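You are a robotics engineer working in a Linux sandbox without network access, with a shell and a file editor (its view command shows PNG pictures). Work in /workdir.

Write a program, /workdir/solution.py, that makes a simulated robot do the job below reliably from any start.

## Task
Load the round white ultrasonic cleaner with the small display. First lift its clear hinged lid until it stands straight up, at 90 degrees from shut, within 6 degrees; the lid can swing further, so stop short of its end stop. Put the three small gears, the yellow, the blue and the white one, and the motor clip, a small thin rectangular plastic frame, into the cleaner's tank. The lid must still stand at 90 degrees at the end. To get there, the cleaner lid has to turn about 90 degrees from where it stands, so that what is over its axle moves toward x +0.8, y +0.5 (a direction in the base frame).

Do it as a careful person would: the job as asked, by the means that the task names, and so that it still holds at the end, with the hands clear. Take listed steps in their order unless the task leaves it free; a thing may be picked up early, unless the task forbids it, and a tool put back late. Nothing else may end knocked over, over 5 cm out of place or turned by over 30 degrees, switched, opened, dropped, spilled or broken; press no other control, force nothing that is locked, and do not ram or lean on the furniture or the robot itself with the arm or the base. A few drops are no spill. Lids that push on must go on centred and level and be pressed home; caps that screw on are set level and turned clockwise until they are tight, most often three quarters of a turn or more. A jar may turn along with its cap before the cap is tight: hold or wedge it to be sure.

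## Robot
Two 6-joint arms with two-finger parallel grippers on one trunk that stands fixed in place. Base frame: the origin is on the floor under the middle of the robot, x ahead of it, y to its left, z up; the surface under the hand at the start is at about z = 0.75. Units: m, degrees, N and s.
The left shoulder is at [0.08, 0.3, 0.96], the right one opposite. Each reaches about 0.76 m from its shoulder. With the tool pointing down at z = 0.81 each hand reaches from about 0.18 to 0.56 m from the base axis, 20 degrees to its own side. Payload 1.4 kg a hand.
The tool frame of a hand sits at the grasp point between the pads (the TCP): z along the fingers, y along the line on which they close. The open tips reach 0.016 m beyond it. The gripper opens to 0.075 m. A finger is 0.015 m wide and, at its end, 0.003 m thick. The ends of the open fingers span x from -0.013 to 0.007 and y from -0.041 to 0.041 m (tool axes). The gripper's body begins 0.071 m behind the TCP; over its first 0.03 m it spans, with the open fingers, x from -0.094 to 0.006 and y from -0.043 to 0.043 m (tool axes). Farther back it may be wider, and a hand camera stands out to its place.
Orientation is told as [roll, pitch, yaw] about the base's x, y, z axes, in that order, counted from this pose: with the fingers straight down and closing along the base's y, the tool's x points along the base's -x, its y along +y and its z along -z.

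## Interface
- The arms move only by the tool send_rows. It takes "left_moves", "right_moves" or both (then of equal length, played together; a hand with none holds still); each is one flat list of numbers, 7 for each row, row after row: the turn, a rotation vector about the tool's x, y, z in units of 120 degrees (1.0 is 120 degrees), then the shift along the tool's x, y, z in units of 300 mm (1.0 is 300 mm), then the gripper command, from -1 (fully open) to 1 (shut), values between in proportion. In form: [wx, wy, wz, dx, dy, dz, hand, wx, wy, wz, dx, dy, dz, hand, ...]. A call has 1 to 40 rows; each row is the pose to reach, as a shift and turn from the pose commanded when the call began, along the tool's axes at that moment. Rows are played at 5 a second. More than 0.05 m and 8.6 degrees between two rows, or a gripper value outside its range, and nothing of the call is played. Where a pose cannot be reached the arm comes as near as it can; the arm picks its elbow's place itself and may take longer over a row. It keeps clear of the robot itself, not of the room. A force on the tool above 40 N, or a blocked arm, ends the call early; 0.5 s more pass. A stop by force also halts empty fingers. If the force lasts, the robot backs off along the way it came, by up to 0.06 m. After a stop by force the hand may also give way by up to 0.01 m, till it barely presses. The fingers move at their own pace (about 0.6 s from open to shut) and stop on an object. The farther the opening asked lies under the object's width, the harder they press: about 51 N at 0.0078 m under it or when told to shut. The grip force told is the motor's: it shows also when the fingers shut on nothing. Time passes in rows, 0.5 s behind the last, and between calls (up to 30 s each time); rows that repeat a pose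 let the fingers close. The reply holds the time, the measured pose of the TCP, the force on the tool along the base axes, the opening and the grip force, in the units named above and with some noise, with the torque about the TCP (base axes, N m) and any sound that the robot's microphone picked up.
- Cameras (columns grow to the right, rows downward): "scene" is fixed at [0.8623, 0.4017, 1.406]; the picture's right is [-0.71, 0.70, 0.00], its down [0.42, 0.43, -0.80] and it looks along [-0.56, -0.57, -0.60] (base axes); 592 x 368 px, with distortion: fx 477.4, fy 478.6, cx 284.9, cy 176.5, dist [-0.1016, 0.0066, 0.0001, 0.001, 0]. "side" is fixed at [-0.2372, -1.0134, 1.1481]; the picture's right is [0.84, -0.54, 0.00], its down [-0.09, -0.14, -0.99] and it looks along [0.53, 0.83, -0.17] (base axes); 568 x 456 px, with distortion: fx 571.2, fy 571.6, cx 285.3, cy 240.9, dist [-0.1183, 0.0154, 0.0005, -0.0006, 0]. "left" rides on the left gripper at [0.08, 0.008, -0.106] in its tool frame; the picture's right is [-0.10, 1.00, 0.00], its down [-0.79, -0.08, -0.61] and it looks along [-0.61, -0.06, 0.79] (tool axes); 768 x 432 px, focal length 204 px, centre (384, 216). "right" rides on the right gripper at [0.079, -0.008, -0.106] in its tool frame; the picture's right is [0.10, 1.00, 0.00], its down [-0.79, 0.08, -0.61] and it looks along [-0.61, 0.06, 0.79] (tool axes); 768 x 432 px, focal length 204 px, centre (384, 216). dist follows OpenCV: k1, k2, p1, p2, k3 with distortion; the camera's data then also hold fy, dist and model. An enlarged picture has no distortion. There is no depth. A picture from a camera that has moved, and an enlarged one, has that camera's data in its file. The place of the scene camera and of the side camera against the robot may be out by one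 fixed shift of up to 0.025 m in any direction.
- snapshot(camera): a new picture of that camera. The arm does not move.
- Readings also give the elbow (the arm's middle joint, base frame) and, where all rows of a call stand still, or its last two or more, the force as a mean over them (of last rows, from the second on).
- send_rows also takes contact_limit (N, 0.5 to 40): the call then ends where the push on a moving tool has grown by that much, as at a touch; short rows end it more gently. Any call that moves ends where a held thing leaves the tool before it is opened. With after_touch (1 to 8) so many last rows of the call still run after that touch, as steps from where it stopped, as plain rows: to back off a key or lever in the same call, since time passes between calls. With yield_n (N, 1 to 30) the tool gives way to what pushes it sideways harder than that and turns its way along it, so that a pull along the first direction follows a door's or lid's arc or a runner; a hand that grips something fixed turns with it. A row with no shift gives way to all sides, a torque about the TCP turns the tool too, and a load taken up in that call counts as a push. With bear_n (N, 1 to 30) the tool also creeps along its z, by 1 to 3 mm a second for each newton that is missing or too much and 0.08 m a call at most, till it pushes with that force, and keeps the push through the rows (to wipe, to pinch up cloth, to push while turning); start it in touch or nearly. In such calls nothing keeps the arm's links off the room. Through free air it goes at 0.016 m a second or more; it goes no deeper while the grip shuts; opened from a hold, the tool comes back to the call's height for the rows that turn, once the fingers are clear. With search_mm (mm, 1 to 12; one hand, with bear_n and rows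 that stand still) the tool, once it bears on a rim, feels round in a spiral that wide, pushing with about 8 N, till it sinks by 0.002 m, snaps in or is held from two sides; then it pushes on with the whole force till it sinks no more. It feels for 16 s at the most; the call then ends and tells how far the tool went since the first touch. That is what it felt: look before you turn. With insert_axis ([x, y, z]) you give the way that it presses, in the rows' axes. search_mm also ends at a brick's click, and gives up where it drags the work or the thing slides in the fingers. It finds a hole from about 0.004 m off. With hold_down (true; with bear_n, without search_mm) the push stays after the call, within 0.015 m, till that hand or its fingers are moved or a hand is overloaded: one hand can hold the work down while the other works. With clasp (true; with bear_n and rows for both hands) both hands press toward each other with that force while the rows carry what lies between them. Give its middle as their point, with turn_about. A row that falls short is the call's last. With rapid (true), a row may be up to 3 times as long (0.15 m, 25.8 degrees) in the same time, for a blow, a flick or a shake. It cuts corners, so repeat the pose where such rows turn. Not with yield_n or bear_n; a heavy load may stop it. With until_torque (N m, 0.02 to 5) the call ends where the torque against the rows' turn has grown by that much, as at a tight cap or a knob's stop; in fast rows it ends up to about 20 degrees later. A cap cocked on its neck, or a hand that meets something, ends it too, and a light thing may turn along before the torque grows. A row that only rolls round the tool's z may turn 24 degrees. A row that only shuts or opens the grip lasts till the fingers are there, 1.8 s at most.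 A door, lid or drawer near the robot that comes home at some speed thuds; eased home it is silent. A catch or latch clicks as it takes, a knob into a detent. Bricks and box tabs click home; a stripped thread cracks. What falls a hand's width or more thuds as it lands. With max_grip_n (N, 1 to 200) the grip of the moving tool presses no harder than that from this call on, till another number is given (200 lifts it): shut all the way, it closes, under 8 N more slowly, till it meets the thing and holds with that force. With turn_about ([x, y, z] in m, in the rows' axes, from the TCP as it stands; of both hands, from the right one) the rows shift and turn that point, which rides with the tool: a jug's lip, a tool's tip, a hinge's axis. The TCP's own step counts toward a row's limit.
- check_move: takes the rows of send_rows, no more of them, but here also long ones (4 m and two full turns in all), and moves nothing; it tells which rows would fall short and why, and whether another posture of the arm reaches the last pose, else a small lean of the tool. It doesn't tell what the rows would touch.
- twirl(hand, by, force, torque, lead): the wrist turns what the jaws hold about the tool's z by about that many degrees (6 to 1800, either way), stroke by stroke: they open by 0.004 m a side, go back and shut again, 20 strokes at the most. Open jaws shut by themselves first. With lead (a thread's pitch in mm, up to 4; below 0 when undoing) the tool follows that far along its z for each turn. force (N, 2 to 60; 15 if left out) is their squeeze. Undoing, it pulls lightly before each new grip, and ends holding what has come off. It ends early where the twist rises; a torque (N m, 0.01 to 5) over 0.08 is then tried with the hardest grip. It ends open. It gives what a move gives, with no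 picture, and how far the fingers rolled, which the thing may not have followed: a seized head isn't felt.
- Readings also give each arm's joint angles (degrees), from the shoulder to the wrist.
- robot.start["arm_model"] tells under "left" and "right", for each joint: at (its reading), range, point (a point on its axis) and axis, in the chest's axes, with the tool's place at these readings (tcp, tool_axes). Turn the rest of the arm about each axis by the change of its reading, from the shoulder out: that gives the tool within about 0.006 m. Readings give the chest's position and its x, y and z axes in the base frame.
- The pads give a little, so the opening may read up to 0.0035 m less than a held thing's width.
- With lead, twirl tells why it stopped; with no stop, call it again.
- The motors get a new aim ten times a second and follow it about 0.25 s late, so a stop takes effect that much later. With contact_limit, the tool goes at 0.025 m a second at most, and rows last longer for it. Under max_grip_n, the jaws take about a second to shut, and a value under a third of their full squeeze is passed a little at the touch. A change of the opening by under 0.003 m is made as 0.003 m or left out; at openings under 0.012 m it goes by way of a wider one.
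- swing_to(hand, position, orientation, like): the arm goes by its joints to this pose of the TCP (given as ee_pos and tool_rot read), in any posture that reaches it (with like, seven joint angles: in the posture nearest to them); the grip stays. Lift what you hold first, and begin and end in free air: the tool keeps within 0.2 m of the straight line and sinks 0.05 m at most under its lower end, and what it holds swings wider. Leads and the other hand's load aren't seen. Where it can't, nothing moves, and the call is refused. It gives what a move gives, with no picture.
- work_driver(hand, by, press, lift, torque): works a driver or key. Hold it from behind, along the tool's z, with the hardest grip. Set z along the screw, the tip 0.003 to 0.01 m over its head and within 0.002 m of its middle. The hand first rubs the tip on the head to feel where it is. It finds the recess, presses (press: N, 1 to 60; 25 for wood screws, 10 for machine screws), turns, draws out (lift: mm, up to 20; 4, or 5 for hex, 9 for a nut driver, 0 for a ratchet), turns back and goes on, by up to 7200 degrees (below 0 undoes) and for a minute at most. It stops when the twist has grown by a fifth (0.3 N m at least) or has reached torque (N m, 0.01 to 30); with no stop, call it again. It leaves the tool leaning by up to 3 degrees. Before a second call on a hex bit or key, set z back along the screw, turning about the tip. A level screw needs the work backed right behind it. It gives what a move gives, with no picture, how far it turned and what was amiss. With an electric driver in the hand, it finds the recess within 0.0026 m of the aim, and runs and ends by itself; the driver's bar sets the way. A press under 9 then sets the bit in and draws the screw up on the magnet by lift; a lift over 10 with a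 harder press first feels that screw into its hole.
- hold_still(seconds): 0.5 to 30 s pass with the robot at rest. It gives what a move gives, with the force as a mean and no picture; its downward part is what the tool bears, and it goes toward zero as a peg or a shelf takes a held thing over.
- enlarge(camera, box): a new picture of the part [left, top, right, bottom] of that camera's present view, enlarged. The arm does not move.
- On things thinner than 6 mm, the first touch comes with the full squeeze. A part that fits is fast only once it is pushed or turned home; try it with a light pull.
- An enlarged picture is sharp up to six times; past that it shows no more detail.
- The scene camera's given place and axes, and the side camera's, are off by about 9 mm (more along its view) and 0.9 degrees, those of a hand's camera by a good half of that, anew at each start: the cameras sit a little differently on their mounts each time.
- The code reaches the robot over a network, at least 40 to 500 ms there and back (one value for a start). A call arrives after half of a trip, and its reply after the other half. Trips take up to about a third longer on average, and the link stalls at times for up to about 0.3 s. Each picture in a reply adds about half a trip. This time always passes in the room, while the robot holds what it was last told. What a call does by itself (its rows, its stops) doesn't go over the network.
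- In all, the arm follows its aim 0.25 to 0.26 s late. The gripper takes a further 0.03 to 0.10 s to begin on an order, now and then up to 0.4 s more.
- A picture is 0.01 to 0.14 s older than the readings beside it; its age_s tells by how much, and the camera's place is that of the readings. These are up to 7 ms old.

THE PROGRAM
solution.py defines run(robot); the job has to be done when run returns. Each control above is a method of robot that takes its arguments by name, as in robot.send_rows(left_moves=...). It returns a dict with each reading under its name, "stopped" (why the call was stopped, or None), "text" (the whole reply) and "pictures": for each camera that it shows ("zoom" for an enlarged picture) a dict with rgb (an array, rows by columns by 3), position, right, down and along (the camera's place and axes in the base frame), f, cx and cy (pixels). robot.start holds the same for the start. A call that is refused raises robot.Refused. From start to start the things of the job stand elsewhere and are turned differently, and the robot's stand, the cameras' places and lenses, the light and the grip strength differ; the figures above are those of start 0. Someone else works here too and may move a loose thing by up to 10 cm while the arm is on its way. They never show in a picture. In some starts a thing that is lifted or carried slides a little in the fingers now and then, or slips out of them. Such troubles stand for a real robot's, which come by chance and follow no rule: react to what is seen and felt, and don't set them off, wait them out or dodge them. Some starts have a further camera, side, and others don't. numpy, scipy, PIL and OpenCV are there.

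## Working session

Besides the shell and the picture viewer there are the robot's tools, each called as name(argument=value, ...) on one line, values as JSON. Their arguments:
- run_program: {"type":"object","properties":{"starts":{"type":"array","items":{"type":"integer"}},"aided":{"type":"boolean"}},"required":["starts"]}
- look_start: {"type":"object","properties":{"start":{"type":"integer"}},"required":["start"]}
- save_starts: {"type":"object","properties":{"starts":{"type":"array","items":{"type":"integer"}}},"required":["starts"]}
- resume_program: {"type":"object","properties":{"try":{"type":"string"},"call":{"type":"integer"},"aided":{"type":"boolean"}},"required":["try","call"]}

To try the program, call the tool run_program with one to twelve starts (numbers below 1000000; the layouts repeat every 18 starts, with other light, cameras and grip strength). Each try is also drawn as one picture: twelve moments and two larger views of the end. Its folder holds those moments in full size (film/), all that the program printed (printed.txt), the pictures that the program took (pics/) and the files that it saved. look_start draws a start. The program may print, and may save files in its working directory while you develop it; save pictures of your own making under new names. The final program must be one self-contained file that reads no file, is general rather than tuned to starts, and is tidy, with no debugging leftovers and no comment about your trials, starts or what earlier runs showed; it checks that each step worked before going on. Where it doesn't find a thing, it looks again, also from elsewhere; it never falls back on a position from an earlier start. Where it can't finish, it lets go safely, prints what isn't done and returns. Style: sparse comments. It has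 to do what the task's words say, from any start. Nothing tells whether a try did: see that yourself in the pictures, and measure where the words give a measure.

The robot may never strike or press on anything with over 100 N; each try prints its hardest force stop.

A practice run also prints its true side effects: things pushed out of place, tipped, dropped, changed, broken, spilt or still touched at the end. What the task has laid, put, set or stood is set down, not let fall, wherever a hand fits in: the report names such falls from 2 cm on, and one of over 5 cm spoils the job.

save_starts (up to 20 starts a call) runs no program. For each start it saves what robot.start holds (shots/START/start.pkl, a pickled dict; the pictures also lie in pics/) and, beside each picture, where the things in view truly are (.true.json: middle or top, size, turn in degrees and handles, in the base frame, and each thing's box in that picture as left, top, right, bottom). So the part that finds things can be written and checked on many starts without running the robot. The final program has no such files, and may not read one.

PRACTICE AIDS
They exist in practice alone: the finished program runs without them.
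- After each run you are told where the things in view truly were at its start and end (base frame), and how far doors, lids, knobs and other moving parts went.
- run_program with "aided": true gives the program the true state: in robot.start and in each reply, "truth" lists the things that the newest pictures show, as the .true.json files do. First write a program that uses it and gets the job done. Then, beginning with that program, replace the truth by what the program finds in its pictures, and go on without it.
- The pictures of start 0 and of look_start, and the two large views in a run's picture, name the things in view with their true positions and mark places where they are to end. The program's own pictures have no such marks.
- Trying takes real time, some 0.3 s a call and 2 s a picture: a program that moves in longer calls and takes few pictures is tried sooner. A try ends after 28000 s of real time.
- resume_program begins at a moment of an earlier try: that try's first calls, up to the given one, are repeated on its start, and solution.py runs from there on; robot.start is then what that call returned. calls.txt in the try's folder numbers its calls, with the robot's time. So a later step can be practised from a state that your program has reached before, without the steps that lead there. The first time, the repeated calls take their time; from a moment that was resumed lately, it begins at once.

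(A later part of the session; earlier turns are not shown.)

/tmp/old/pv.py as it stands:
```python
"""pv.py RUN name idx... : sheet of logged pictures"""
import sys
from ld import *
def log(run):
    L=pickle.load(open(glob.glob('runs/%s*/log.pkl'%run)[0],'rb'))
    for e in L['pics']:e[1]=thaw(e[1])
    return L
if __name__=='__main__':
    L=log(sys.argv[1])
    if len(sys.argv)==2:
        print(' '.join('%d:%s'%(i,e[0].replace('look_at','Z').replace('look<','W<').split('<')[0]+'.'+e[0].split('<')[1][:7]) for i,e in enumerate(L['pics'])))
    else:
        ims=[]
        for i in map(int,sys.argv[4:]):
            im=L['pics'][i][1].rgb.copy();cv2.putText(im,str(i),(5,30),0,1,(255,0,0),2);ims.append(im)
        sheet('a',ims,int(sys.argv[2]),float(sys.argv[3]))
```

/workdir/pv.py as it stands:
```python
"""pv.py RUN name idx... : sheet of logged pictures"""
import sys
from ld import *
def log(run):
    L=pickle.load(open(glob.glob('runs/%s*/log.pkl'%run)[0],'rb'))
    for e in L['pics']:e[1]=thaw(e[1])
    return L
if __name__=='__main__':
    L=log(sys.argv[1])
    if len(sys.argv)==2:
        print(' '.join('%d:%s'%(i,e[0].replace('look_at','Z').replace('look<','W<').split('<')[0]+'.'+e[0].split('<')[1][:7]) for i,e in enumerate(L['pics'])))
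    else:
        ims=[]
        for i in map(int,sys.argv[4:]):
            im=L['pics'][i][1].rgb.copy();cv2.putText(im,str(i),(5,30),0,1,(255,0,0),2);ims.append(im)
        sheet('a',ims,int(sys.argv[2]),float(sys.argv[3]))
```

```bash
cd /workdir && cat src/d_arm.py src/c_hand.py src/f_parts.py
```

```text
OPEN, EMPTY, NOTHING = 0.075, 0.0025, np.zeros((0, 3))
JOINT_LAG = np.radians([0.18, 0.62, 0.45, 0.22, 0.35, 0.2])
WIDE = (128, 0, 640, 288)


def camera_pose(data):
    return np.array(data["position"], float), squared_up(np.c_[data["right"], data["down"], data["along"]])


class Arm:
    """One arm: its moves, made in joint space with the joints' friction allowed for, and its camera."""

    def __init__(self, robot, side):
        self.robot, self.side, start = robot, side, robot.start
        self.chain = Chain(start["arm_model"][side], np.array(start["chest position"]), np.array(start["chest axes"]))
        self.model = Model(self.chain)
        place, axes = camera_pose(start["pictures"][side])
        self.model.camera_place = self.chain.tool.T @ (place - self.chain.tcp)
        self.model.camera_axes = self.chain.tool.T @ axes
        self.q, self.in_step = self.chain.home.copy(), True
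        self.read(start)
        self.aim, self.asked, self.load = self.q.copy(), OPEN, NOTHING
        self.view = self.way_out = None

    def read(self, reply):
        self.reply = reply
        self.opening = reply[self.side + "_grip_width"]
        self.angles = np.radians(reply[self.side + "_joint angles"])[JOINTS]
        rot = Rotation.from_euler("xyz", reply[self.side + "_tool_rot"], degrees=True).as_matrix() @ DOWNWARD
        self.fuse(np.array(reply[self.side + "_ee_pos"]), rot, 1500)

    def fuse(self, p, rot, turn_weight):
        """Joint angles from their coarse readings and the finer reading of the pose."""
        q, weight = self.angles.copy(), np.r_[[1e4] * 3, [turn_weight] * 3, [1500] * 6]
        for _ in range(2):
            at, axes_now, points, axes = self.chain.frames(q)
            miss = np.r_[p - at, turn_of(rot @ axes_now.T), self.angles - q]
            jac = np.vstack([self.chain.jacobian(at, points, axes), np.eye(6)])
            q += np.linalg.lstsq(jac * weight[:, None], miss * weight, rcond=None)[0]
        self.model.last_way = np.clip(self.model.last_way + (q - self.q) / 0.002, -1, 1)
        self.q = q

    def pose(self):
        return self.model.frames(self.q)[:2]

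    def send(self, aims, opening=None, **options):
        """Play one row for each set of joint angles."""
        self.asked = self.asked if opening is None else opening
        aims = np.vstack([self.aim, np.clip(aims, self.chain.low - 0.03, self.chain.high + 0.03)])
        while (too_long := np.flatnonzero(self.strides(aims, 0.046, 0.14) > 1)).size:
            aims = np.insert(aims, too_long + 1, (aims[too_long] + aims[too_long + 1]) / 2, 0)
        for batch in np.split(aims[1:], range(40, len(aims) - 1, 40)):
            self.play(batch, **options)
        if self.astray():
            self.play(np.tile(self.aim, (8, 1)))
        if self.astray():
            self.in_step = False
            raise Trouble("the arm did not follow")

    def astray(self):
        return np.abs(self.aim - self.q).max() > 0.2 or self.strides(np.array([self.aim, self.q]), 0.028, 0.08)[0] > 1

    def play(self, aims, **options):
        p0, rot0, _, _ = self.chain.frames(self.aim)
        p, rot, _, _ = self.chain.frames(aims)
        grip = np.full(len(p), np.clip(1 - 2 * self.asked / OPEN, -1, 1))
        rows = np.c_[np.degrees(turn_of(rot0.T @ rot)) / 120, (p - p0) @ rot0 / 0.3, grip]
        self.read(self.robot.send_rows(**{self.side + "_moves": rows.ravel().tolist()}, **options))
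        self.aim = aims[-1]
        if self.reply["stopped"]:
            self.aim, self.in_step = self.q.copy(), False
            raise Trouble("the arm was stopped: " + self.reply["stopped"])
        if len(self.load) and self.opening < EMPTY:
            raise Trouble("the fingers have lost their hold")

    def strides(self, path, shift, swing):
        """The steps of a path in units of a shift or a swing of the tool, whichever gives more."""
        p, rot, _, _ = self.chain.frames(path)
        turned = np.linalg.norm(turn_of(rot[1:] @ rot[:-1].swapaxes(1, 2)), axis=1)
        return np.maximum(np.linalg.norm(np.diff(p, axis=0), axis=1) / shift, turned / swing)

    def regain_step(self):
        """After a stop the commanded pose is unknown: command the present one anew."""
        aim = self.q.copy()
        p, rot, _, _ = self.chain.frames(aim)
        angles = Rotation.from_matrix(rot @ DOWNWARD).as_euler("xyz", degrees=True)
        self.read(self.robot.swing_to(hand=self.side, position=p.tolist(), orientation=angles.tolist(),
                                      like=list(self.reply[self.side + "_joint angles"])))
        self.aim, self.in_step = aim, True

    def follow(self, path, speed=0.03, opening=None, **options):
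        """Go through the joint angles of path, easing in and out, at most speed metres a row."""
        fine = subdivided(np.vstack([self.q, path]), 12)
        cost = np.maximum(self.strides(fine, speed, min(0.115, 9 * speed)), np.abs(np.diff(fine, axis=0)).max(1) / 0.13)
        clock = np.r_[0, np.cumsum(cost + 1e-9)]
        count = int(np.ceil(clock[-1])) + 2
        pace = np.minimum(np.minimum(np.arange(1, count + 1), np.arange(count, 0, -1)) / 3, 1)
        while pace.sum() < clock[-1]:
            pace = np.insert(pace, len(pace) // 2, 1)
        ticks = np.cumsum(pace) / pace.sum() * clock[-1]
        wanted = np.stack([np.interp(ticks, clock, column) for column in fine.T], 1)
        lead, aims = np.clip((self.aim - self.q) / JOINT_LAG, -1, 1), []
        for before, now in zip(np.vstack([self.q, wanted]), wanted):
            lead = np.clip(lead + (now - before) / 0.002, -1, 1)
            aims.append(now + lead * JOINT_LAG)
        self.send(np.array(aims + aims[-1:]), opening, **options)

    def reach(self, p, rot):
        """Joint angles for poses in the arm's usual posture, and whether they reach them."""
        seed = self.chain.home + np.zeros(np.shape(p)[:-1] + (1,))
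        out = p - self.chain.points[0]
        seed[..., 0] = np.arctan2(out[..., 1], out[..., 0])
        return self.model.solve(p, rot, seed)

    def straight(self, p, rot, start=None):
        """Joint angles along the straight way to a pose."""
        start = self.q if start is None else start
        p0, rot0, _, _ = self.model.frames(start)
        swing = turn_of(rot @ rot0.T)
        n = int(max(np.linalg.norm(p - p0) / 0.01, np.linalg.norm(swing) / 0.08)) + 1
        share = np.arange(1, n + 1)[:, None] / n
        return self.model.solve(p0 + share * (p - p0), turn(share * swing) @ rot0, start)[0]

    def go(self, p, rot, speed, opening=None):
        self.follow(self.straight(p, rot), speed, opening)

    def close_in(self, p, rot, back, within, press=0.0):
        """Go straight to a pose; where friction leaves the tool off it, go back a little and aim beyond."""
        bias = np.zeros(3)
        for attempt in range(5):
            self.go(p + bias - press * UP, rot, 0.008)
            miss = p - self.pose()[0]
            miss[2] *= not press
            if np.linalg.norm(miss @ rot / within) < 1 + 0.15 * attempt:
                return
            if attempt and np.linalg.norm(miss) > 0.012:
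                break
            bias += 0.6 * np.clip(miss, -0.004, 0.004)
            self.go(p + bias + back, rot, 0.012)
        raise Trouble("the hand does not get to its place")

    def set_jaws(self, opening, rows=3, **options):
        """The joints are eased first: under strain the hand would slide as the fingers move."""
        self.send(np.tile(self.q, (2, 1)))
        self.send(np.tile(self.aim, (rows, 1)), opening, **options)

    def look(self, window):
        """A picture of a window of the camera's field, taken at rest."""
        for _ in range(3):
            data = self.robot.enlarge(camera=self.side, box=[float(v) for v in window])["pictures"]["zoom"]
            place, axes = camera_pose(data)
            rot, before = axes @ self.model.camera_axes.T, self.q
            self.fuse(place - rot @ self.model.camera_place, rot, 3000)
            if np.abs(self.q - before).max() < 0.002:
                break
        return Picture(data, View(self.model, self.q, self.opening))

    def look_at(self, point, radius):
        """An enlarged picture of a ball around a point, taken from the place of the last wide one."""
        local = (point - self.view.place) @ self.view.axes
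        centre = np.array([384, 216]) + 204 * local[:2] / max(local[2], 0.02)
        half = np.clip(204 * radius * np.linalg.norm(local) / max(local[2], 0.02) ** 2, 36, 200) * np.array([16 / 9, 1])
        centre = np.clip(centre, half, [768, 432] - half)
        picture = self.look((*(centre - half), *(centre + half)))
        picture.view.slack = self.view.slack
        picture.view.update()
        return picture

    def drift(self, p):
        """How far the hand, near the last view, truly is from where the model puts it."""
        return self.view.slack[:3] + np.cross(self.view.slack[3:], p - self.view.place)


# A finger's outline in the tool's x and z, with its thickness there.
FINGER = np.array([[0.007, 0.016, 0.003], [-0.005, 0.016, 0.003], [0.007, -0.012, 0.008], [-0.033, -0.012, 0.008],
                   [0.007, -0.033, 0.017], [-0.055, -0.033, 0.017], [0.007, -0.05, 0.025], [-0.097, -0.05, 0.025],
                   [0.007, -0.068, 0.025], [-0.097, -0.068, 0.025]])
CAMERA = [(0.074, -0.116), (0.091, -0.103), (0.092, -0.139), (0.108, -0.125)]


def box(low, high):
    return np.array(np.meshgrid(*zip(low, high))).reshape(3, -1).T


def hand_parts(opening):
    """Corners of the hand's convex pieces in the tool frame."""
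    parts = []
    for side in (-1, 1):
        for k in range(0, len(FINGER) - 2, 2):
            x, z, thick = FINGER[k:k + 4].T
            parts.append(np.vstack([np.c_[x, side * (opening / 2 + t), z] for t in (0 * thick, thick)]))
    parts.append(box((-0.097, -0.043, -0.09), (0.007, 0.043, -0.062)))
    return parts + [box((-0.073, -0.029, -0.15), (-0.015, 0.029, -0.09))]


def hand_points(opening):
    """Points on the fingers, the gripper's body and the camera in the tool frame, for one or many openings."""
    levels = np.array([16, 13, 9, 4, -3, -12, -19, -26, -33, -37, -41, -45, -50, -68]) / 1000
    back, front = (np.stack([np.interp(levels, edge[:, 1], column) for column in edge.T], 1)
                   for edge in (FINGER[-2::-2], FINGER[::-2]))
    x, z, thick = np.vstack([back, (back + front) / 2, front]).T
    fingers = np.vstack([np.c_[x, side * t, z] for side in (-1, 1) for t in (0 * thick, thick)])
    body = np.array(np.meshgrid(np.linspace(-0.097, 0.007, 5), np.linspace(-0.043, 0.043, 4), [-0.09, -0.062]))
    stalk = np.linspace([0, 0, -0.1], [0.07, 0, -0.118], 5)
    camera = [(x, y, z) for x, z in CAMERA for y in (-0.02, 0, 0.02)]
    knob = box((-0.093, -0.015, -0.115), (-0.075, 0.015, -0.1))
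    shut = np.vstack([fingers, body.reshape(3, -1).T, stalk, camera, knob[::2]])
    travel = np.zeros_like(shut)
    travel[:len(fingers), 1] = np.repeat([-0.5, 0.5], len(fingers) // 2)
    return shut + np.multiply.outer(opening, travel)


def pinch_offset(rot):
    """From the TCP to the spot that the pads close over when the fingertips stand on the table."""
    corners = np.array([[0.007, 0, 0.004], [0.007, 0, 0.013], [0.005, 0, 0.016], [-0.004, 0, 0.016], [-0.012, 0, 0.008]])
    tip = np.vstack([np.linspace(a, b, int(np.linalg.norm(b - a) / 0.0004)) for a, b in zip(corners, corners[1:])])
    tip = tip @ rot.swapaxes(-1, -2)
    lowest = tip[..., 2:].min(-2)
    near = tip[..., 2:] < lowest[..., None, :] + 0.003
    return np.concatenate([(tip[..., :2] * near).sum(-2) / near.sum(-2), lowest], -1)


# For each gear: its teeth, the radius at which they show best, and the range of its green-over-blue tint.
GEARS = {"yellow gear": (31, 0.0084, (-0.17, 1.5)), "blue gear": (26, 0.0073, (-1.8, -0.5)),
         "white gear": (29, 0.0079, (-0.55, -0.24))}
CLIP = "motor clip"
PARTS = [*GEARS, CLIP]
BARS, CLIP_HALF = np.array([0.0165, 0.012]), np.array([0.0205, 0.016])
DISC_TOP, BAR_TOP, TANK_STEP = 0.003, 0.0045, 0.0005


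class Sighting:
    """A part seen in a picture; the clip's yaw is the heading of its long sides."""

    def __init__(self, name, place, score, yaw=0.0):
        self.name, self.place, self.score, self.yaw = name, place, score, yaw
        self.picture, self.tumbled = None, False

    def half_width(self, direction):
        if self.name != CLIP:
            return GEARS[self.name][1] + 0.0006 + 0 * direction[..., 0]
        return np.abs(direction @ along(np.array([self.yaw, self.yaw + 90])).T) @ CLIP_HALF

    def fills(self, opening, direction):
        """Whether jaws that have shut along a direction stand as they do with a full hold on the part."""
        least = CLIP_HALF[1] - 0.001 if self.name == CLIP else GEARS[self.name][1]
        return (0.004 if self.tumbled else 2 * least - 0.0012) < opening < 2 * self.half_width(direction) + 0.003

    def corners(self, margin=0.0):
        """Points that enclose the part."""
        if self.name == CLIP:
            half = np.r_[CLIP_HALF + 2 * margin, 0]
            ring = box(-half, half)[::2] @ turn(np.radians(self.yaw) * UP).T
        else:
            ring = along(np.arange(0, 360, 45)) * (GEARS[self.name][1] + 0.001 + margin)
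        return np.vstack([self.place + ring + z * UP for z in (0, 0.007)])


def offsets(half, step):
    return plane_grid((0, 0), half, step, 0)[..., :2]


def mean_over(image, where):
    return cv2.filter2D(image, -1, np.float32(where / where.sum()))


def frame_kernel(yaw, step, gap, width):
    """Weights that take the mean beside the clip's bars from the mean on them, inside and outside."""
    xy = offsets(0.024 + gap, step) @ along(np.array([yaw, yaw + 90]))[:, :2].T
    beyond = (np.abs(xy) - BARS).max(-1)
    on, inner, outer = (np.exp(-((beyond - d) / width) ** 2) for d in (0, -gap, gap))
    return np.float32(on / on.sum() - inner / inner.sum()), np.float32(on / on.sum() - outer / outer.sum())


def tint_fits(name, tint):
    low, high = GEARS[name][2]
    red, green = np.moveaxis(tint, -1, 0)
    return np.clip(1 + np.minimum(green - low, high - green) / 0.1, 0, 1) * (red < 0.15 * np.maximum(green, 0))


def peaks(name, scores, grid, least, yaws=None):
    top = (scores == cv2.dilate(scores, np.ones((25, 25)))) & (scores > least)
    floor = np.array([1, 1, 0])
    return [Sighting(name, grid[i, j] * floor + TABLE * UP, scores[i, j], 0 if yaws is None else yaws[i, j])
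            for i, j in np.argwhere(top)[:20]]


def glimpses(picture, centre, half):
    """Things on the table that have the size, shape and colour of one of the parts."""
    step = 0.001
    grid = plane_grid(centre, half, step, TABLE + DISC_TOP)
    foreign = np.nan_to_num(picture.sample(picture.foreign, grid), nan=0.5)
    tint = picture.sample(picture.tint, grid, 0)
    shade = picture.sample(np.nan_to_num(picture.shade), grid, 0)
    r = np.linalg.norm(offsets(0.015, step), axis=-1)
    disc, core, ring = r < 0.0068, r < 0.005, (r > 0.0115) & (r < 0.0145)
    blob = mean_over(foreign, disc) - mean_over(foreign, ring)
    lighter = mean_over(shade, core) - mean_over(shade, ring)
    found = []
    for name in GEARS:
        bright = np.clip((lighter + (1.0 if name == "blue gear" else 0.35)) / 0.3, 0, 1)
        found += peaks(name, np.float32(blob * bright * tint_fits(name, mean_over(tint, core))), grid, 0.35)
    usual = cv2.medianBlur(np.uint8(40 * np.nan_to_num(picture.shade, nan=4.5)), 15) / 40
    bars = np.fmax(foreign, picture.sample(np.clip((usual - picture.shade - 0.1) / 0.35, 0, 1), grid))
    bars = np.maximum(bars - cv2.dilate(cv2.morphologyEx(foreign, cv2.MORPH_OPEN, np.uint8(disc)), np.ones((5, 5))), 0)
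    yaws = np.arange(0, 180, 10)
    kernels = (frame_kernel(yaw, step, 0.0055, 0.0012) for yaw in yaws)
    frames = np.array([np.minimum(*(cv2.filter2D(bars, -1, k) for k in pair)) for pair in kernels])
    return found + peaks(CLIP, frames.max(0), grid, 0.3, yaws[frames.argmax(0)])


def toothed(picture, name, centre, half):
    """The place near centre that best shows this gear's teeth and colour."""
    teeth, radius, _ = GEARS[name]
    step = 0.00025
    grid = plane_grid(centre, half + 0.01, step, centre[2] + DISC_TOP)
    shade = picture.sample(picture.shade, grid)
    seen = np.float32(np.isfinite(shade))
    shade = np.nan_to_num(shade)
    shade = seen * np.tanh((shade - cv2.blur(shade, (9, 9)) / (cv2.blur(seen, (9, 9)) + 1e-6)) / 0.2)
    xy = offsets(0.01, step)
    r, angle = np.linalg.norm(xy, axis=-1), np.arctan2(xy[..., 1], xy[..., 0])
    rim = np.exp(-((r - radius) / 0.0005) ** 2)
    waves = (cv2.filter2D(shade, -1, np.float32(rim * wave(teeth * angle) / rim.sum())) for wave in (np.cos, np.sin))
    scores = np.hypot(*waves) * tint_fits(name, mean_over(picture.sample(picture.tint, grid, 0), r < 0.005))
    scores[np.linalg.norm((grid - centre)[..., :2], axis=-1) > half] = 0
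    best = np.unravel_index(scores.argmax(), scores.shape)
    return Sighting(name, grid[best] - DISC_TOP * UP, 2.5 * scores[best])


def framed(picture, centre, half):
    """The place near centre that best shows the clip's four bars."""
    step = 0.0005
    grid = plane_grid(centre, half + 0.028, step, centre[2] + BAR_TOP)
    layers = [picture.sample(picture.shade, grid) / 0.5, picture.sample(picture.tint[..., 1], grid) / 0.3]
    layers = [np.nan_to_num(layer, nan=np.nanmedian(layer)) for layer in layers if np.isfinite(layer).any()]
    best = Sighting(CLIP, centre, 0)
    for yaw in np.arange(0, 180, 4):
        kernels = frame_kernel(yaw, step, 0.0028, 0.0006)
        sides = [[cv2.filter2D(layer, -1, k) for k in kernels] for layer in layers]
        scores = sum((np.maximum(np.minimum(a, b), np.minimum(-a, -b)) for a, b in sides), 0 * grid[..., 0])
        scores[np.linalg.norm((grid - centre)[..., :2], axis=-1) > half] = 0
        if scores.max() > best.score:
            best = Sighting(CLIP, grid[np.unravel_index(scores.argmax(), scores.shape)] - BAR_TOP * UP, scores.max(), yaw)
    return best


def locate(picture, name, centre, half):
    """The best sighting of a part that lies at the height of centre and near it, in an enlarged picture."""
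    return framed(picture, centre, half) if name == CLIP else toothed(picture, name, centre, half)


def covering(picture, floor):
    """A grid on the tank's floor, and where edges that run more than one way show that something lies on it."""
    grid = plane_grid(floor, 0.05, TANK_STEP, floor[2] + DISC_TOP)
    rgb = cv2.GaussianBlur(picture.rgb.astype(np.float32), (0, 0), 1.2)
    rgb[picture.hidden] = np.nan
    dx, dy = np.gradient(np.sqrt(picture.sample(rgb, grid) + 10), axis=(0, 1))
    power = (dx ** 2 + dy ** 2).sum(2)
    full = power + 20 * np.median(np.nan_to_num(power, nan=0.01)) + 0.02
    xx, xy, yy = (cv2.GaussianBlur(np.nan_to_num(v.sum(2) / full), (0, 0), 4) for v in (dx * dx, dx * dy, dy * dy))
    covered = (xx + yy) / 2 - np.hypot((xx - yy) / 2, xy) > 0.07
    return grid, covered & (np.linalg.norm((grid - floor)[..., :2], axis=-1) < 0.048)


def patches(mask):
    """What is left of a mask on the tank's floor without its thin pieces."""
    return ndimage.binary_opening(mask, np.linalg.norm(offsets(0.003, TANK_STEP), axis=-1) < 0.0031)
```

```bash
cd /workdir && cat an24.py | head -40; python3 pv.py 025_start158 3 0.75 43 44 45 46 47 49; grep -l "missed motor clip" runs/*/trace.txt; for s in 14 32 68 86 104 122; do for d in runs/*_start$s; do echo $d; grep -h "plan_grasp\|TROUBLE" $d/trace.txt 2>/dev/null | tail -8 | cut -c1-100; done; done
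```

```text
import glob,re,numpy as np
for f in sorted(glob.glob('runs/0[12]*/trace.txt')):
    L=open(f).read().split('\n')
    for i,l in enumerate(L):
        m=re.match(r'TROUBLE (fingers missed (.*?) pick|(.*?) has been moved)',l)
        if not m: continue
        name=m.group(2) or m.group(3)
        def loc(l):
            k=re.match(r'\s+locate#\d+ %s ([\d.]+) \[\s*(\S+)\s+(\S+)\s*\]'%name,l)
            return k and float(k.group(1))>0.45 and 'z750' in l and np.array([float(k.group(2)),float(k.group(3))])
        b=next((p for p in map(loc,L[i::-1]) if isinstance(p,np.ndarray)),None)
        a=next((p for p in map(loc,L[i:]) if isinstance(p,np.ndarray)),None)
        pl=next((x for x in L[i::-1] if 'plan_grasp' in x and 'None' not in x),'')
        j=next((x for x in L[i::-1] if 'jaws 0.0' in x),'') if m.group(2) else ''
        if a is None or b is None: print(f[5:17],l[8:40],'?');continue
        d=a-b
        print(f[5:17],('miss ' if m.group(2) else 'moved'),name.ljust(11),'d %3.0f dir %4.0f'%(np.hypot(*d),np.degrees(np.arctan2(d[1],d[0]))),pl.strip()[11:],j.strip()[9:])
runs/013_start32/trace.txt
runs/020_start105/trace.txt
runs/020_start91/trace.txt
runs/023_start158/trace.txt
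runs/025_start158/trace.txt
runs/006_start14
runs/018_start14
runs/013_start32
TROUBLE white gear is not seen in tank fetch<attempt<_run_code
TROUBLE white gear is not to be seen find<load<fetch
TROUBLE white gear is not to be seen find<load<fetch
  plan_grasp right cost 9.1 gap -1 open 66 y-11 t50 l-0
  plan_grasp right cost 9.1 gap -1 open 66 y-11 t50 l-0
  plan_grasp right cost 9.2 gap -1 open 64 y-5 t45 l0
  plan_grasp left cost 3.8 gap 11 open 65 y-47 t50 l0
TROUBLE fingers missed motor clip pick<load<fetch
runs/017_start68
  plan_grasp right cost 0.3 gap 14 open 33 y22 t20 l0
TROUBLE practice drop _set_down<load<fetch
TROUBLE arm did not follow send<follow<travel
  plan_grasp right cost 8.6 gap -1 open 61 y1 t45 l0
  plan_grasp right cost 8.7 gap -1 open 61 y1 t45 l0
  plan_grasp right cost 8.7 gap -1 open 61 y1 t45 l0
  plan_grasp left cost 3.9 gap 13 open 65 y-47 t50 l0
TROUBLE practice drop _set_down<load<fetch
runs/019_start86
  plan_grasp right cost 4.5 gap 5 open 67 y6 t20 l0
  plan_grasp left cost 21.3 gap -12 open 66 y-121 t50 l0
  plan_grasp right cost 1.5 gap 5 open 58 y-33 t5 l0
  plan_grasp left cost 12.1 gap -7 open 63 y-127 t50 l0
  plan_grasp right cost 1.2 gap 13 open 56 y-16 t30 l-0
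  plan_grasp left cost 5.4 gap -2 open 52 y-23 t50 l0
TROUBLE practice drop _set_down<load<fetch
TROUBLE it has slipped into tank, and fingers get no hold on it there take_out<load<fetch
runs/020_start104
TROUBLE  row 20 (left hand): force on tool passed its limit at 40 N (readings  play<play<send
TROUBLE  row 2 (left hand): force on tool passed its limit at 40 N (readings a play<play<send
  plan_grasp right None
  plan_grasp left gap 13 open 65 y-47 t50 l0
  plan_grasp right gap 12 open 50 y-43 t25 l-0
  plan_grasp left gap 16 open 48 y-45 t34 l0
  plan_grasp right gap 10 open 56 y96 t10 l-0
TROUBLE practice drop _set_down<load<fetch
runs/021_start122
  plan_grasp right gap 2 open 32 y50 t50 l0
  plan_grasp right gap 10 open 32 y38 t45 l0
  plan_grasp right gap 14 open 33 y22 t20 l0
  plan_grasp right gap -5 open 66 y-10 t50 l-0
  plan_grasp left gap 12 open 65 y-47 t50 l0
  plan_grasp right gap 12 open 51 y-29 t25 l0
  plan_grasp left gap 7 open 59 y-52 t34 l-0
  plan_grasp right gap 27 open 58 y20 t15 l-0
```

View /workdir/v/a.png

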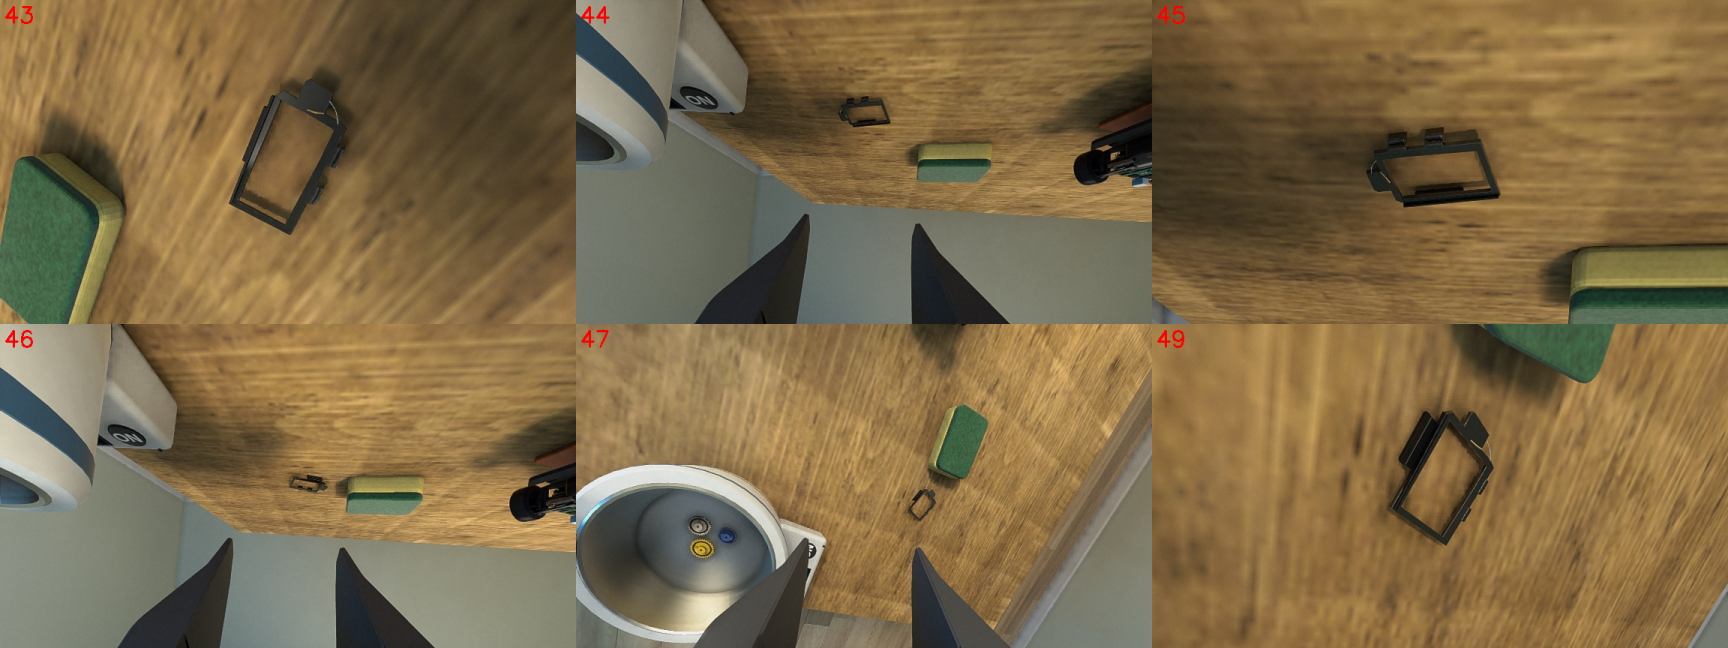

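```bash
cd /workdir && python3 an24.py | grep -i clip; cat tracer.py | head -90; cat t49.py
```

```text
013_start32/ miss  motor clip  d   9 dir  -42 left cost 3.8 gap 11 open 65 y-47 t50 l0 -> 26.2 13.1 N
014_start49/ moved motor clip  d  96 dir   77 right cost 1.3 gap 8 open 41 y70 t-10 l0 
019_start78/ moved motor clip  d  79 dir   95 right cost 0.4 gap 35 open 49 y106 t10 l0 
020_start105 miss  motor clip  d 265 dir   35 right gap 6 open 50 y45 t10 l0 -> 0.0 3.0 N
020_start105 miss  motor clip  d 265 dir   35 right gap 6 open 51 y56 t10 l0 -> 0.0 2.3 N
020_start105 miss  motor clip  d 265 dir   35 right gap 6 open 50 y45 t10 l-0 -> 0.0 0.0 N
020_start105 miss  motor clip  d 265 dir   35 right gap 13 open 58 y-40 t10 l0 -> 13.3 14.2 N
020_start105 fingers missed motor clip pick<l ?
020_start105 fingers missed motor clip pick<l ?
020_start105 fingers missed motor clip pick<l ?
020_start91/ miss  motor clip  d  26 dir   62 right gap 2 open 51 y58 t35 l-0 -> 0.0 0.1 N
020_start91/ miss  motor clip  d  26 dir   62 right gap 12 open 56 y-27 t35 l-0 -> 15.8 7.7 N
020_start91/ moved motor clip  d   5 dir  103 left gap -9 open 53 y29 t35 l0 
020_start91/ miss  motor clip  d  20 dir   -1 left gap -9 open 65 y35 t35 l-0 -> 0.1 11.4 N
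023_start158 miss  motor clip  d  99 dir  -78 left gap 6 open 65 y-47 t50 l0 -> 0.0 40.1 N
025_start158 miss  motor clip  d  67 dir    5 right gap 17 open 66 y-10 t50 l0 -> 0.0 2.8 N
025_start163 moved motor clip  d  98 dir   24 right gap 11 open 60 y111 t10 l0 


import sys, traceback
LOG=dict(pics=[],events=[],truth={});LINES=[]
def say(*a):
    LINES.append(' '.join(str(x) for x in a))
def wrap(owner,name,after):
    old=getattr(owner,name) if not isinstance(owner,dict) else owner[name]
    def new(*a,**k):
        r=old(*a,**k);after(r,*a,**k);return r
    if isinstance(owner,dict): owner[name]=new
    else: setattr(owner,name,new)
def callers():
    f=sys._getframe(2);out=[]
    while f:
        if f.f_code.co_name not in('new','<module>','run','callers'):out.append(f.f_code.co_name)
        f=f.f_back
    return '<'.join(out[:3])
def ang(R): return 'y%.0f t%.0f l%.0f'%(heading(np.cross(R[:,1],UP)),np.degrees(np.arctan2(-R[2,0],-R[2,2])),np.degrees(np.arcsin(R[2,1])))
JOB=[None]
def cl():
    c=JOB[0].room.cleaner
    return None if c is None else (c.pose.copy(),c.angle)
def on_look(r,arm,w): LOG['pics'].append([callers(),r,cl(),len(LINES),dict(LOG['truth'])])
wrap(Arm,'look',on_look)
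class TimeUp(Exception): pass
def on_read(r,arm,reply):
    if reply['clock']>1300: raise TimeUp()
    for t in reply.get('truth') or []:
        if t['name'] in('spur gear','motor clip','cleaner lid','ultrasonic cleaner'): LOG['truth'][t['name'],t.get('size',[0])[0]]=t
    if reply.get('stopped'): say('  STOP',reply['stopped'][:90],reply[arm.side+'_ft_force'])
wrap(Arm,'read',on_read)
def on_go(r,arm,p,rot,speed,opening=None):
    say('   go',callers(),'miss',(p-arm.pose()[0])*1000,'F',arm.reply[arm.side+'_ft_force'],'w%.1f'%(arm.opening*1000),'t%.0f'%arm.reply['clock'])
wrap(Arm,'go',on_go)
LOG['moves']=[]
_play=Arm.play
def play(arm,aims,**k):
    q0,a0=arm.q.copy(),arm.aim.copy()
    try: _play(arm,aims,**k)
    finally:
        LOG['moves'].append((arm.side,callers(),q0,a0,np.array(aims),arm.q.copy(),arm.reply['clock'],arm.opening,arm.reply[arm.side+'_ft_force'],len(LINES)))
        if np.abs(aims[-1]-arm.q).max()>np.radians(2.8) and not arm.reply['stopped']: say('  LAG',len(aims),np.degrees(aims[-1]-arm.q),'q',np.degrees(arm.q),arm.reply['text'][:300].replace('\n',' | '))
Arm.play=play
wrap(Scout,'find_in_tank',lambda r,j,n,p:say('  tank#%d'%(len(LOG['pics'])-1),'let go',(p-j.room.cleaner.floor)*1000,'new',None if r is None else ((r.place-j.room.cleaner.floor)@j.room.cleaner.axes)[:2]*1000))
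wrap(Arm,'set_jaws',lambda r,arm,o,*a,**k:say('   jaws %.1f -> %.1f'%(o*1000,arm.opening*1000),arm.reply[arm.side+'_grip_force'],'N'))
wrap(Arm,'drift',lambda r,arm,p:say('   drift',r*1000,'links',arm.view.links))
wrap(Room,'route',lambda r,*a:len(r)>1 and say('   via',len(r)-1))
wrap(Scout,'survey',lambda r,j,arm:j.pictures[-1].view is arm.view and LOG['pics'][-1][0].startswith('survey') and not LINES[-1:]==['x'] and not any(l.startswith('survey '+arm.side) for l in LINES) and say('survey',arm.side,[p.view.links for p in j.pictures],'tips',len(arm.model.tips_seen)))
wrap(Cleaner,'fit',lambda r,c,pics:say(' fit',np.array(r),c.pose[:3]*1000,np.degrees(c.pose[3:])))
wrap(Cleaner,'shift_seen',lambda r,c,p:say('   shift',callers()[:12],None if r is None else r@c.axes*1000))
def on_lid(r,c,p,shift):
    k=r.argmax();say('   lidview#%d %.1f score %.1f rival %.1f'%(len(LOG['pics'])-1,LID_ANGLES[k],r[k],r[np.abs(LID_ANGLES-LID_ANGLES[k])>6].max()),(p.view.place-c.middle)@c.axes*100)
wrap(Cleaner,'lid_scores',on_lid)
wrap(globals(),'locate',lambda r,pic,name,c,h:say('  locate#%d'%(len(LOG['pics'])-1),name,'%.2f'%r.score,r.place[:2]*1000,'off',(r.place-c)[:2]*1000,'links',JOB[0].scout.pictures[-1].view.links,'el %.0f'%np.degrees(np.arcsin(unit(pic.view.place-c)[2])),'z%.0f'%(c[2]*1000)))
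wrap(globals(),'plan_lid',lambda r,room,arm,g:say(' lidplan',arm.side,'%.1f'%r[0],None if r[1] is None else r[1][[0,-1]].ravel()))
for nm in('plan_grasp','plan_placing'):
    wrap(globals(),nm,lambda r,room,arm,*a,nm=nm,**k:say(' ',nm,arm.side,None if r is None else 'gap %.0f open %.0f %s'%(r.gap*1000,r.opening*1000,ang(r.rot))))
wrap(globals(),'way_over_rim',lambda r,room,plan:say('  way',np.array(r).ravel()*1000))
_follow=Arm.follow
def follow(arm,path,speed=0.03,opening=None,**k):
    _follow(arm,path,speed,opening,**k)
    if callers().startswith('set_down') or sys._getframe(1).f_code.co_name=='set_down': say('   entry miss',(arm.model.frames(path[-1])[0]-arm.pose()[0])*1000,arm.reply[arm.side+'_ft_force'])
Arm.follow=follow
wrap(Scout,'measure_lid',lambda r,j,*a:say('LID %.1f'%j.room.cleaner.angle,'true',LOG['truth'].get(('cleaner lid',0),{}).get('now')))
wrap(Job,'swing_lid',lambda r,j,arm,st:say('KIN %s %.1f'%(arm.side,j.room.cleaner.angle)))
_init=Trouble.__init__
def _t(self,*a): say('TROUBLE',a[0].replace('the arm was stopped: stopped in','').replace('the ','')[:70],callers());_init(self,*a)
Trouble.__init__=_t
_ji=Job.__init__
def _j(self,robot): JOB[0]=self;_ji(self,robot)
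Job.__init__=_j
_run=run
def run(robot):
    t=time.process_time()
    try: _run(robot)
    except Exception: print(traceback.format_exc()[-1500:]);say(traceback.format_exc())
    finally:
        j=JOB[0];print('clock %.0f cpu %.0f pics %d'%(max(a.reply['clock'] for a in j.arms),time.process_time()-t,len(LOG['pics'])),'mb',__import__('resource').getrusage(0).ru_maxrss//1024,[l[:48].replace('TROUBLE ','') for l in LINES if l.startswith(('TROUBLE','LID','KIN'))][:12])
        for e in LOG['pics']: e[1]=freeze(e[1])
        LOG['errors']=[a.model.errors for a in j.arms];LOG['cleaner']=cl()
        pickle.dump(LOG,open('log.pkl','wb'));open('trace.txt','w').write('\n'.join(LINES)+'\n')
import sys,types,time,re
from pv import *
for d in sorted(glob.glob('runs/02[23]*')):
    if not glob.glob(d+'/log.pkl'): continue
    n=int(d.split('start')[1])%18
    if n%2!=int(sys.argv[1]): continue
    L=pickle.load(open(d+'/log.pkl','rb'));T=open(d+'/trace.txt').read()
    s=pickle.load(open(f'shots/{n}/start.pkl','rb'));rb=types.SimpleNamespace(start=s)
    arms=[Arm(rb,'right'),Arm(rb,'left')]
    for a,e in zip(arms,L['errors']):a.model.errors=e
    room=Room(arms);c=Cleaner((0,0),90.);c.pose=L['cleaner'][0];room.cleaner=c;out=[]
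    ALL=[(i,thaw(e[1])) for i,e in enumerate(L['pics'][:60]) if not e[0].startswith('look_at')]
    for name in PARTS:
        m=[m for m in re.finditer(r'locate#(\d+) '+name+r' ([\d.]+) \[\s*(-?[\d.]+)\s+(-?[\d.]+)\s*\].*\n\s+plan_grasp (.*)',T)]
        if not m: continue
        m=m[0];k=int(m[1]);P=[p for i,p in ALL if i<k];Z=thaw(L['pics'][k][1])
        room.map_table(P)
        part=locate(Z,name,np.array([float(m[3]),float(m[4]),750])/1000,.004);cl=Clutter(part,P,[P[-1],Z],room)
        a=arms[0];g=plan_grasp(room,a,part,cl)
        if g is None: out.append(name[0]+' none');continue
        H=carried(g.p,g.rot,hand_points(g.opening));H=H[H[:,2]<CEILING]
        out.append('%s t%.0f g%.0f off%.0f (%s)'%(name[0],g.tilt,g.gap*1e3,1e3*room.at(room.beyond_edge,H).max(),' '.join(m[5].split()[2:7:4])))
    print(n,' | '.join(out),flush=True)
```

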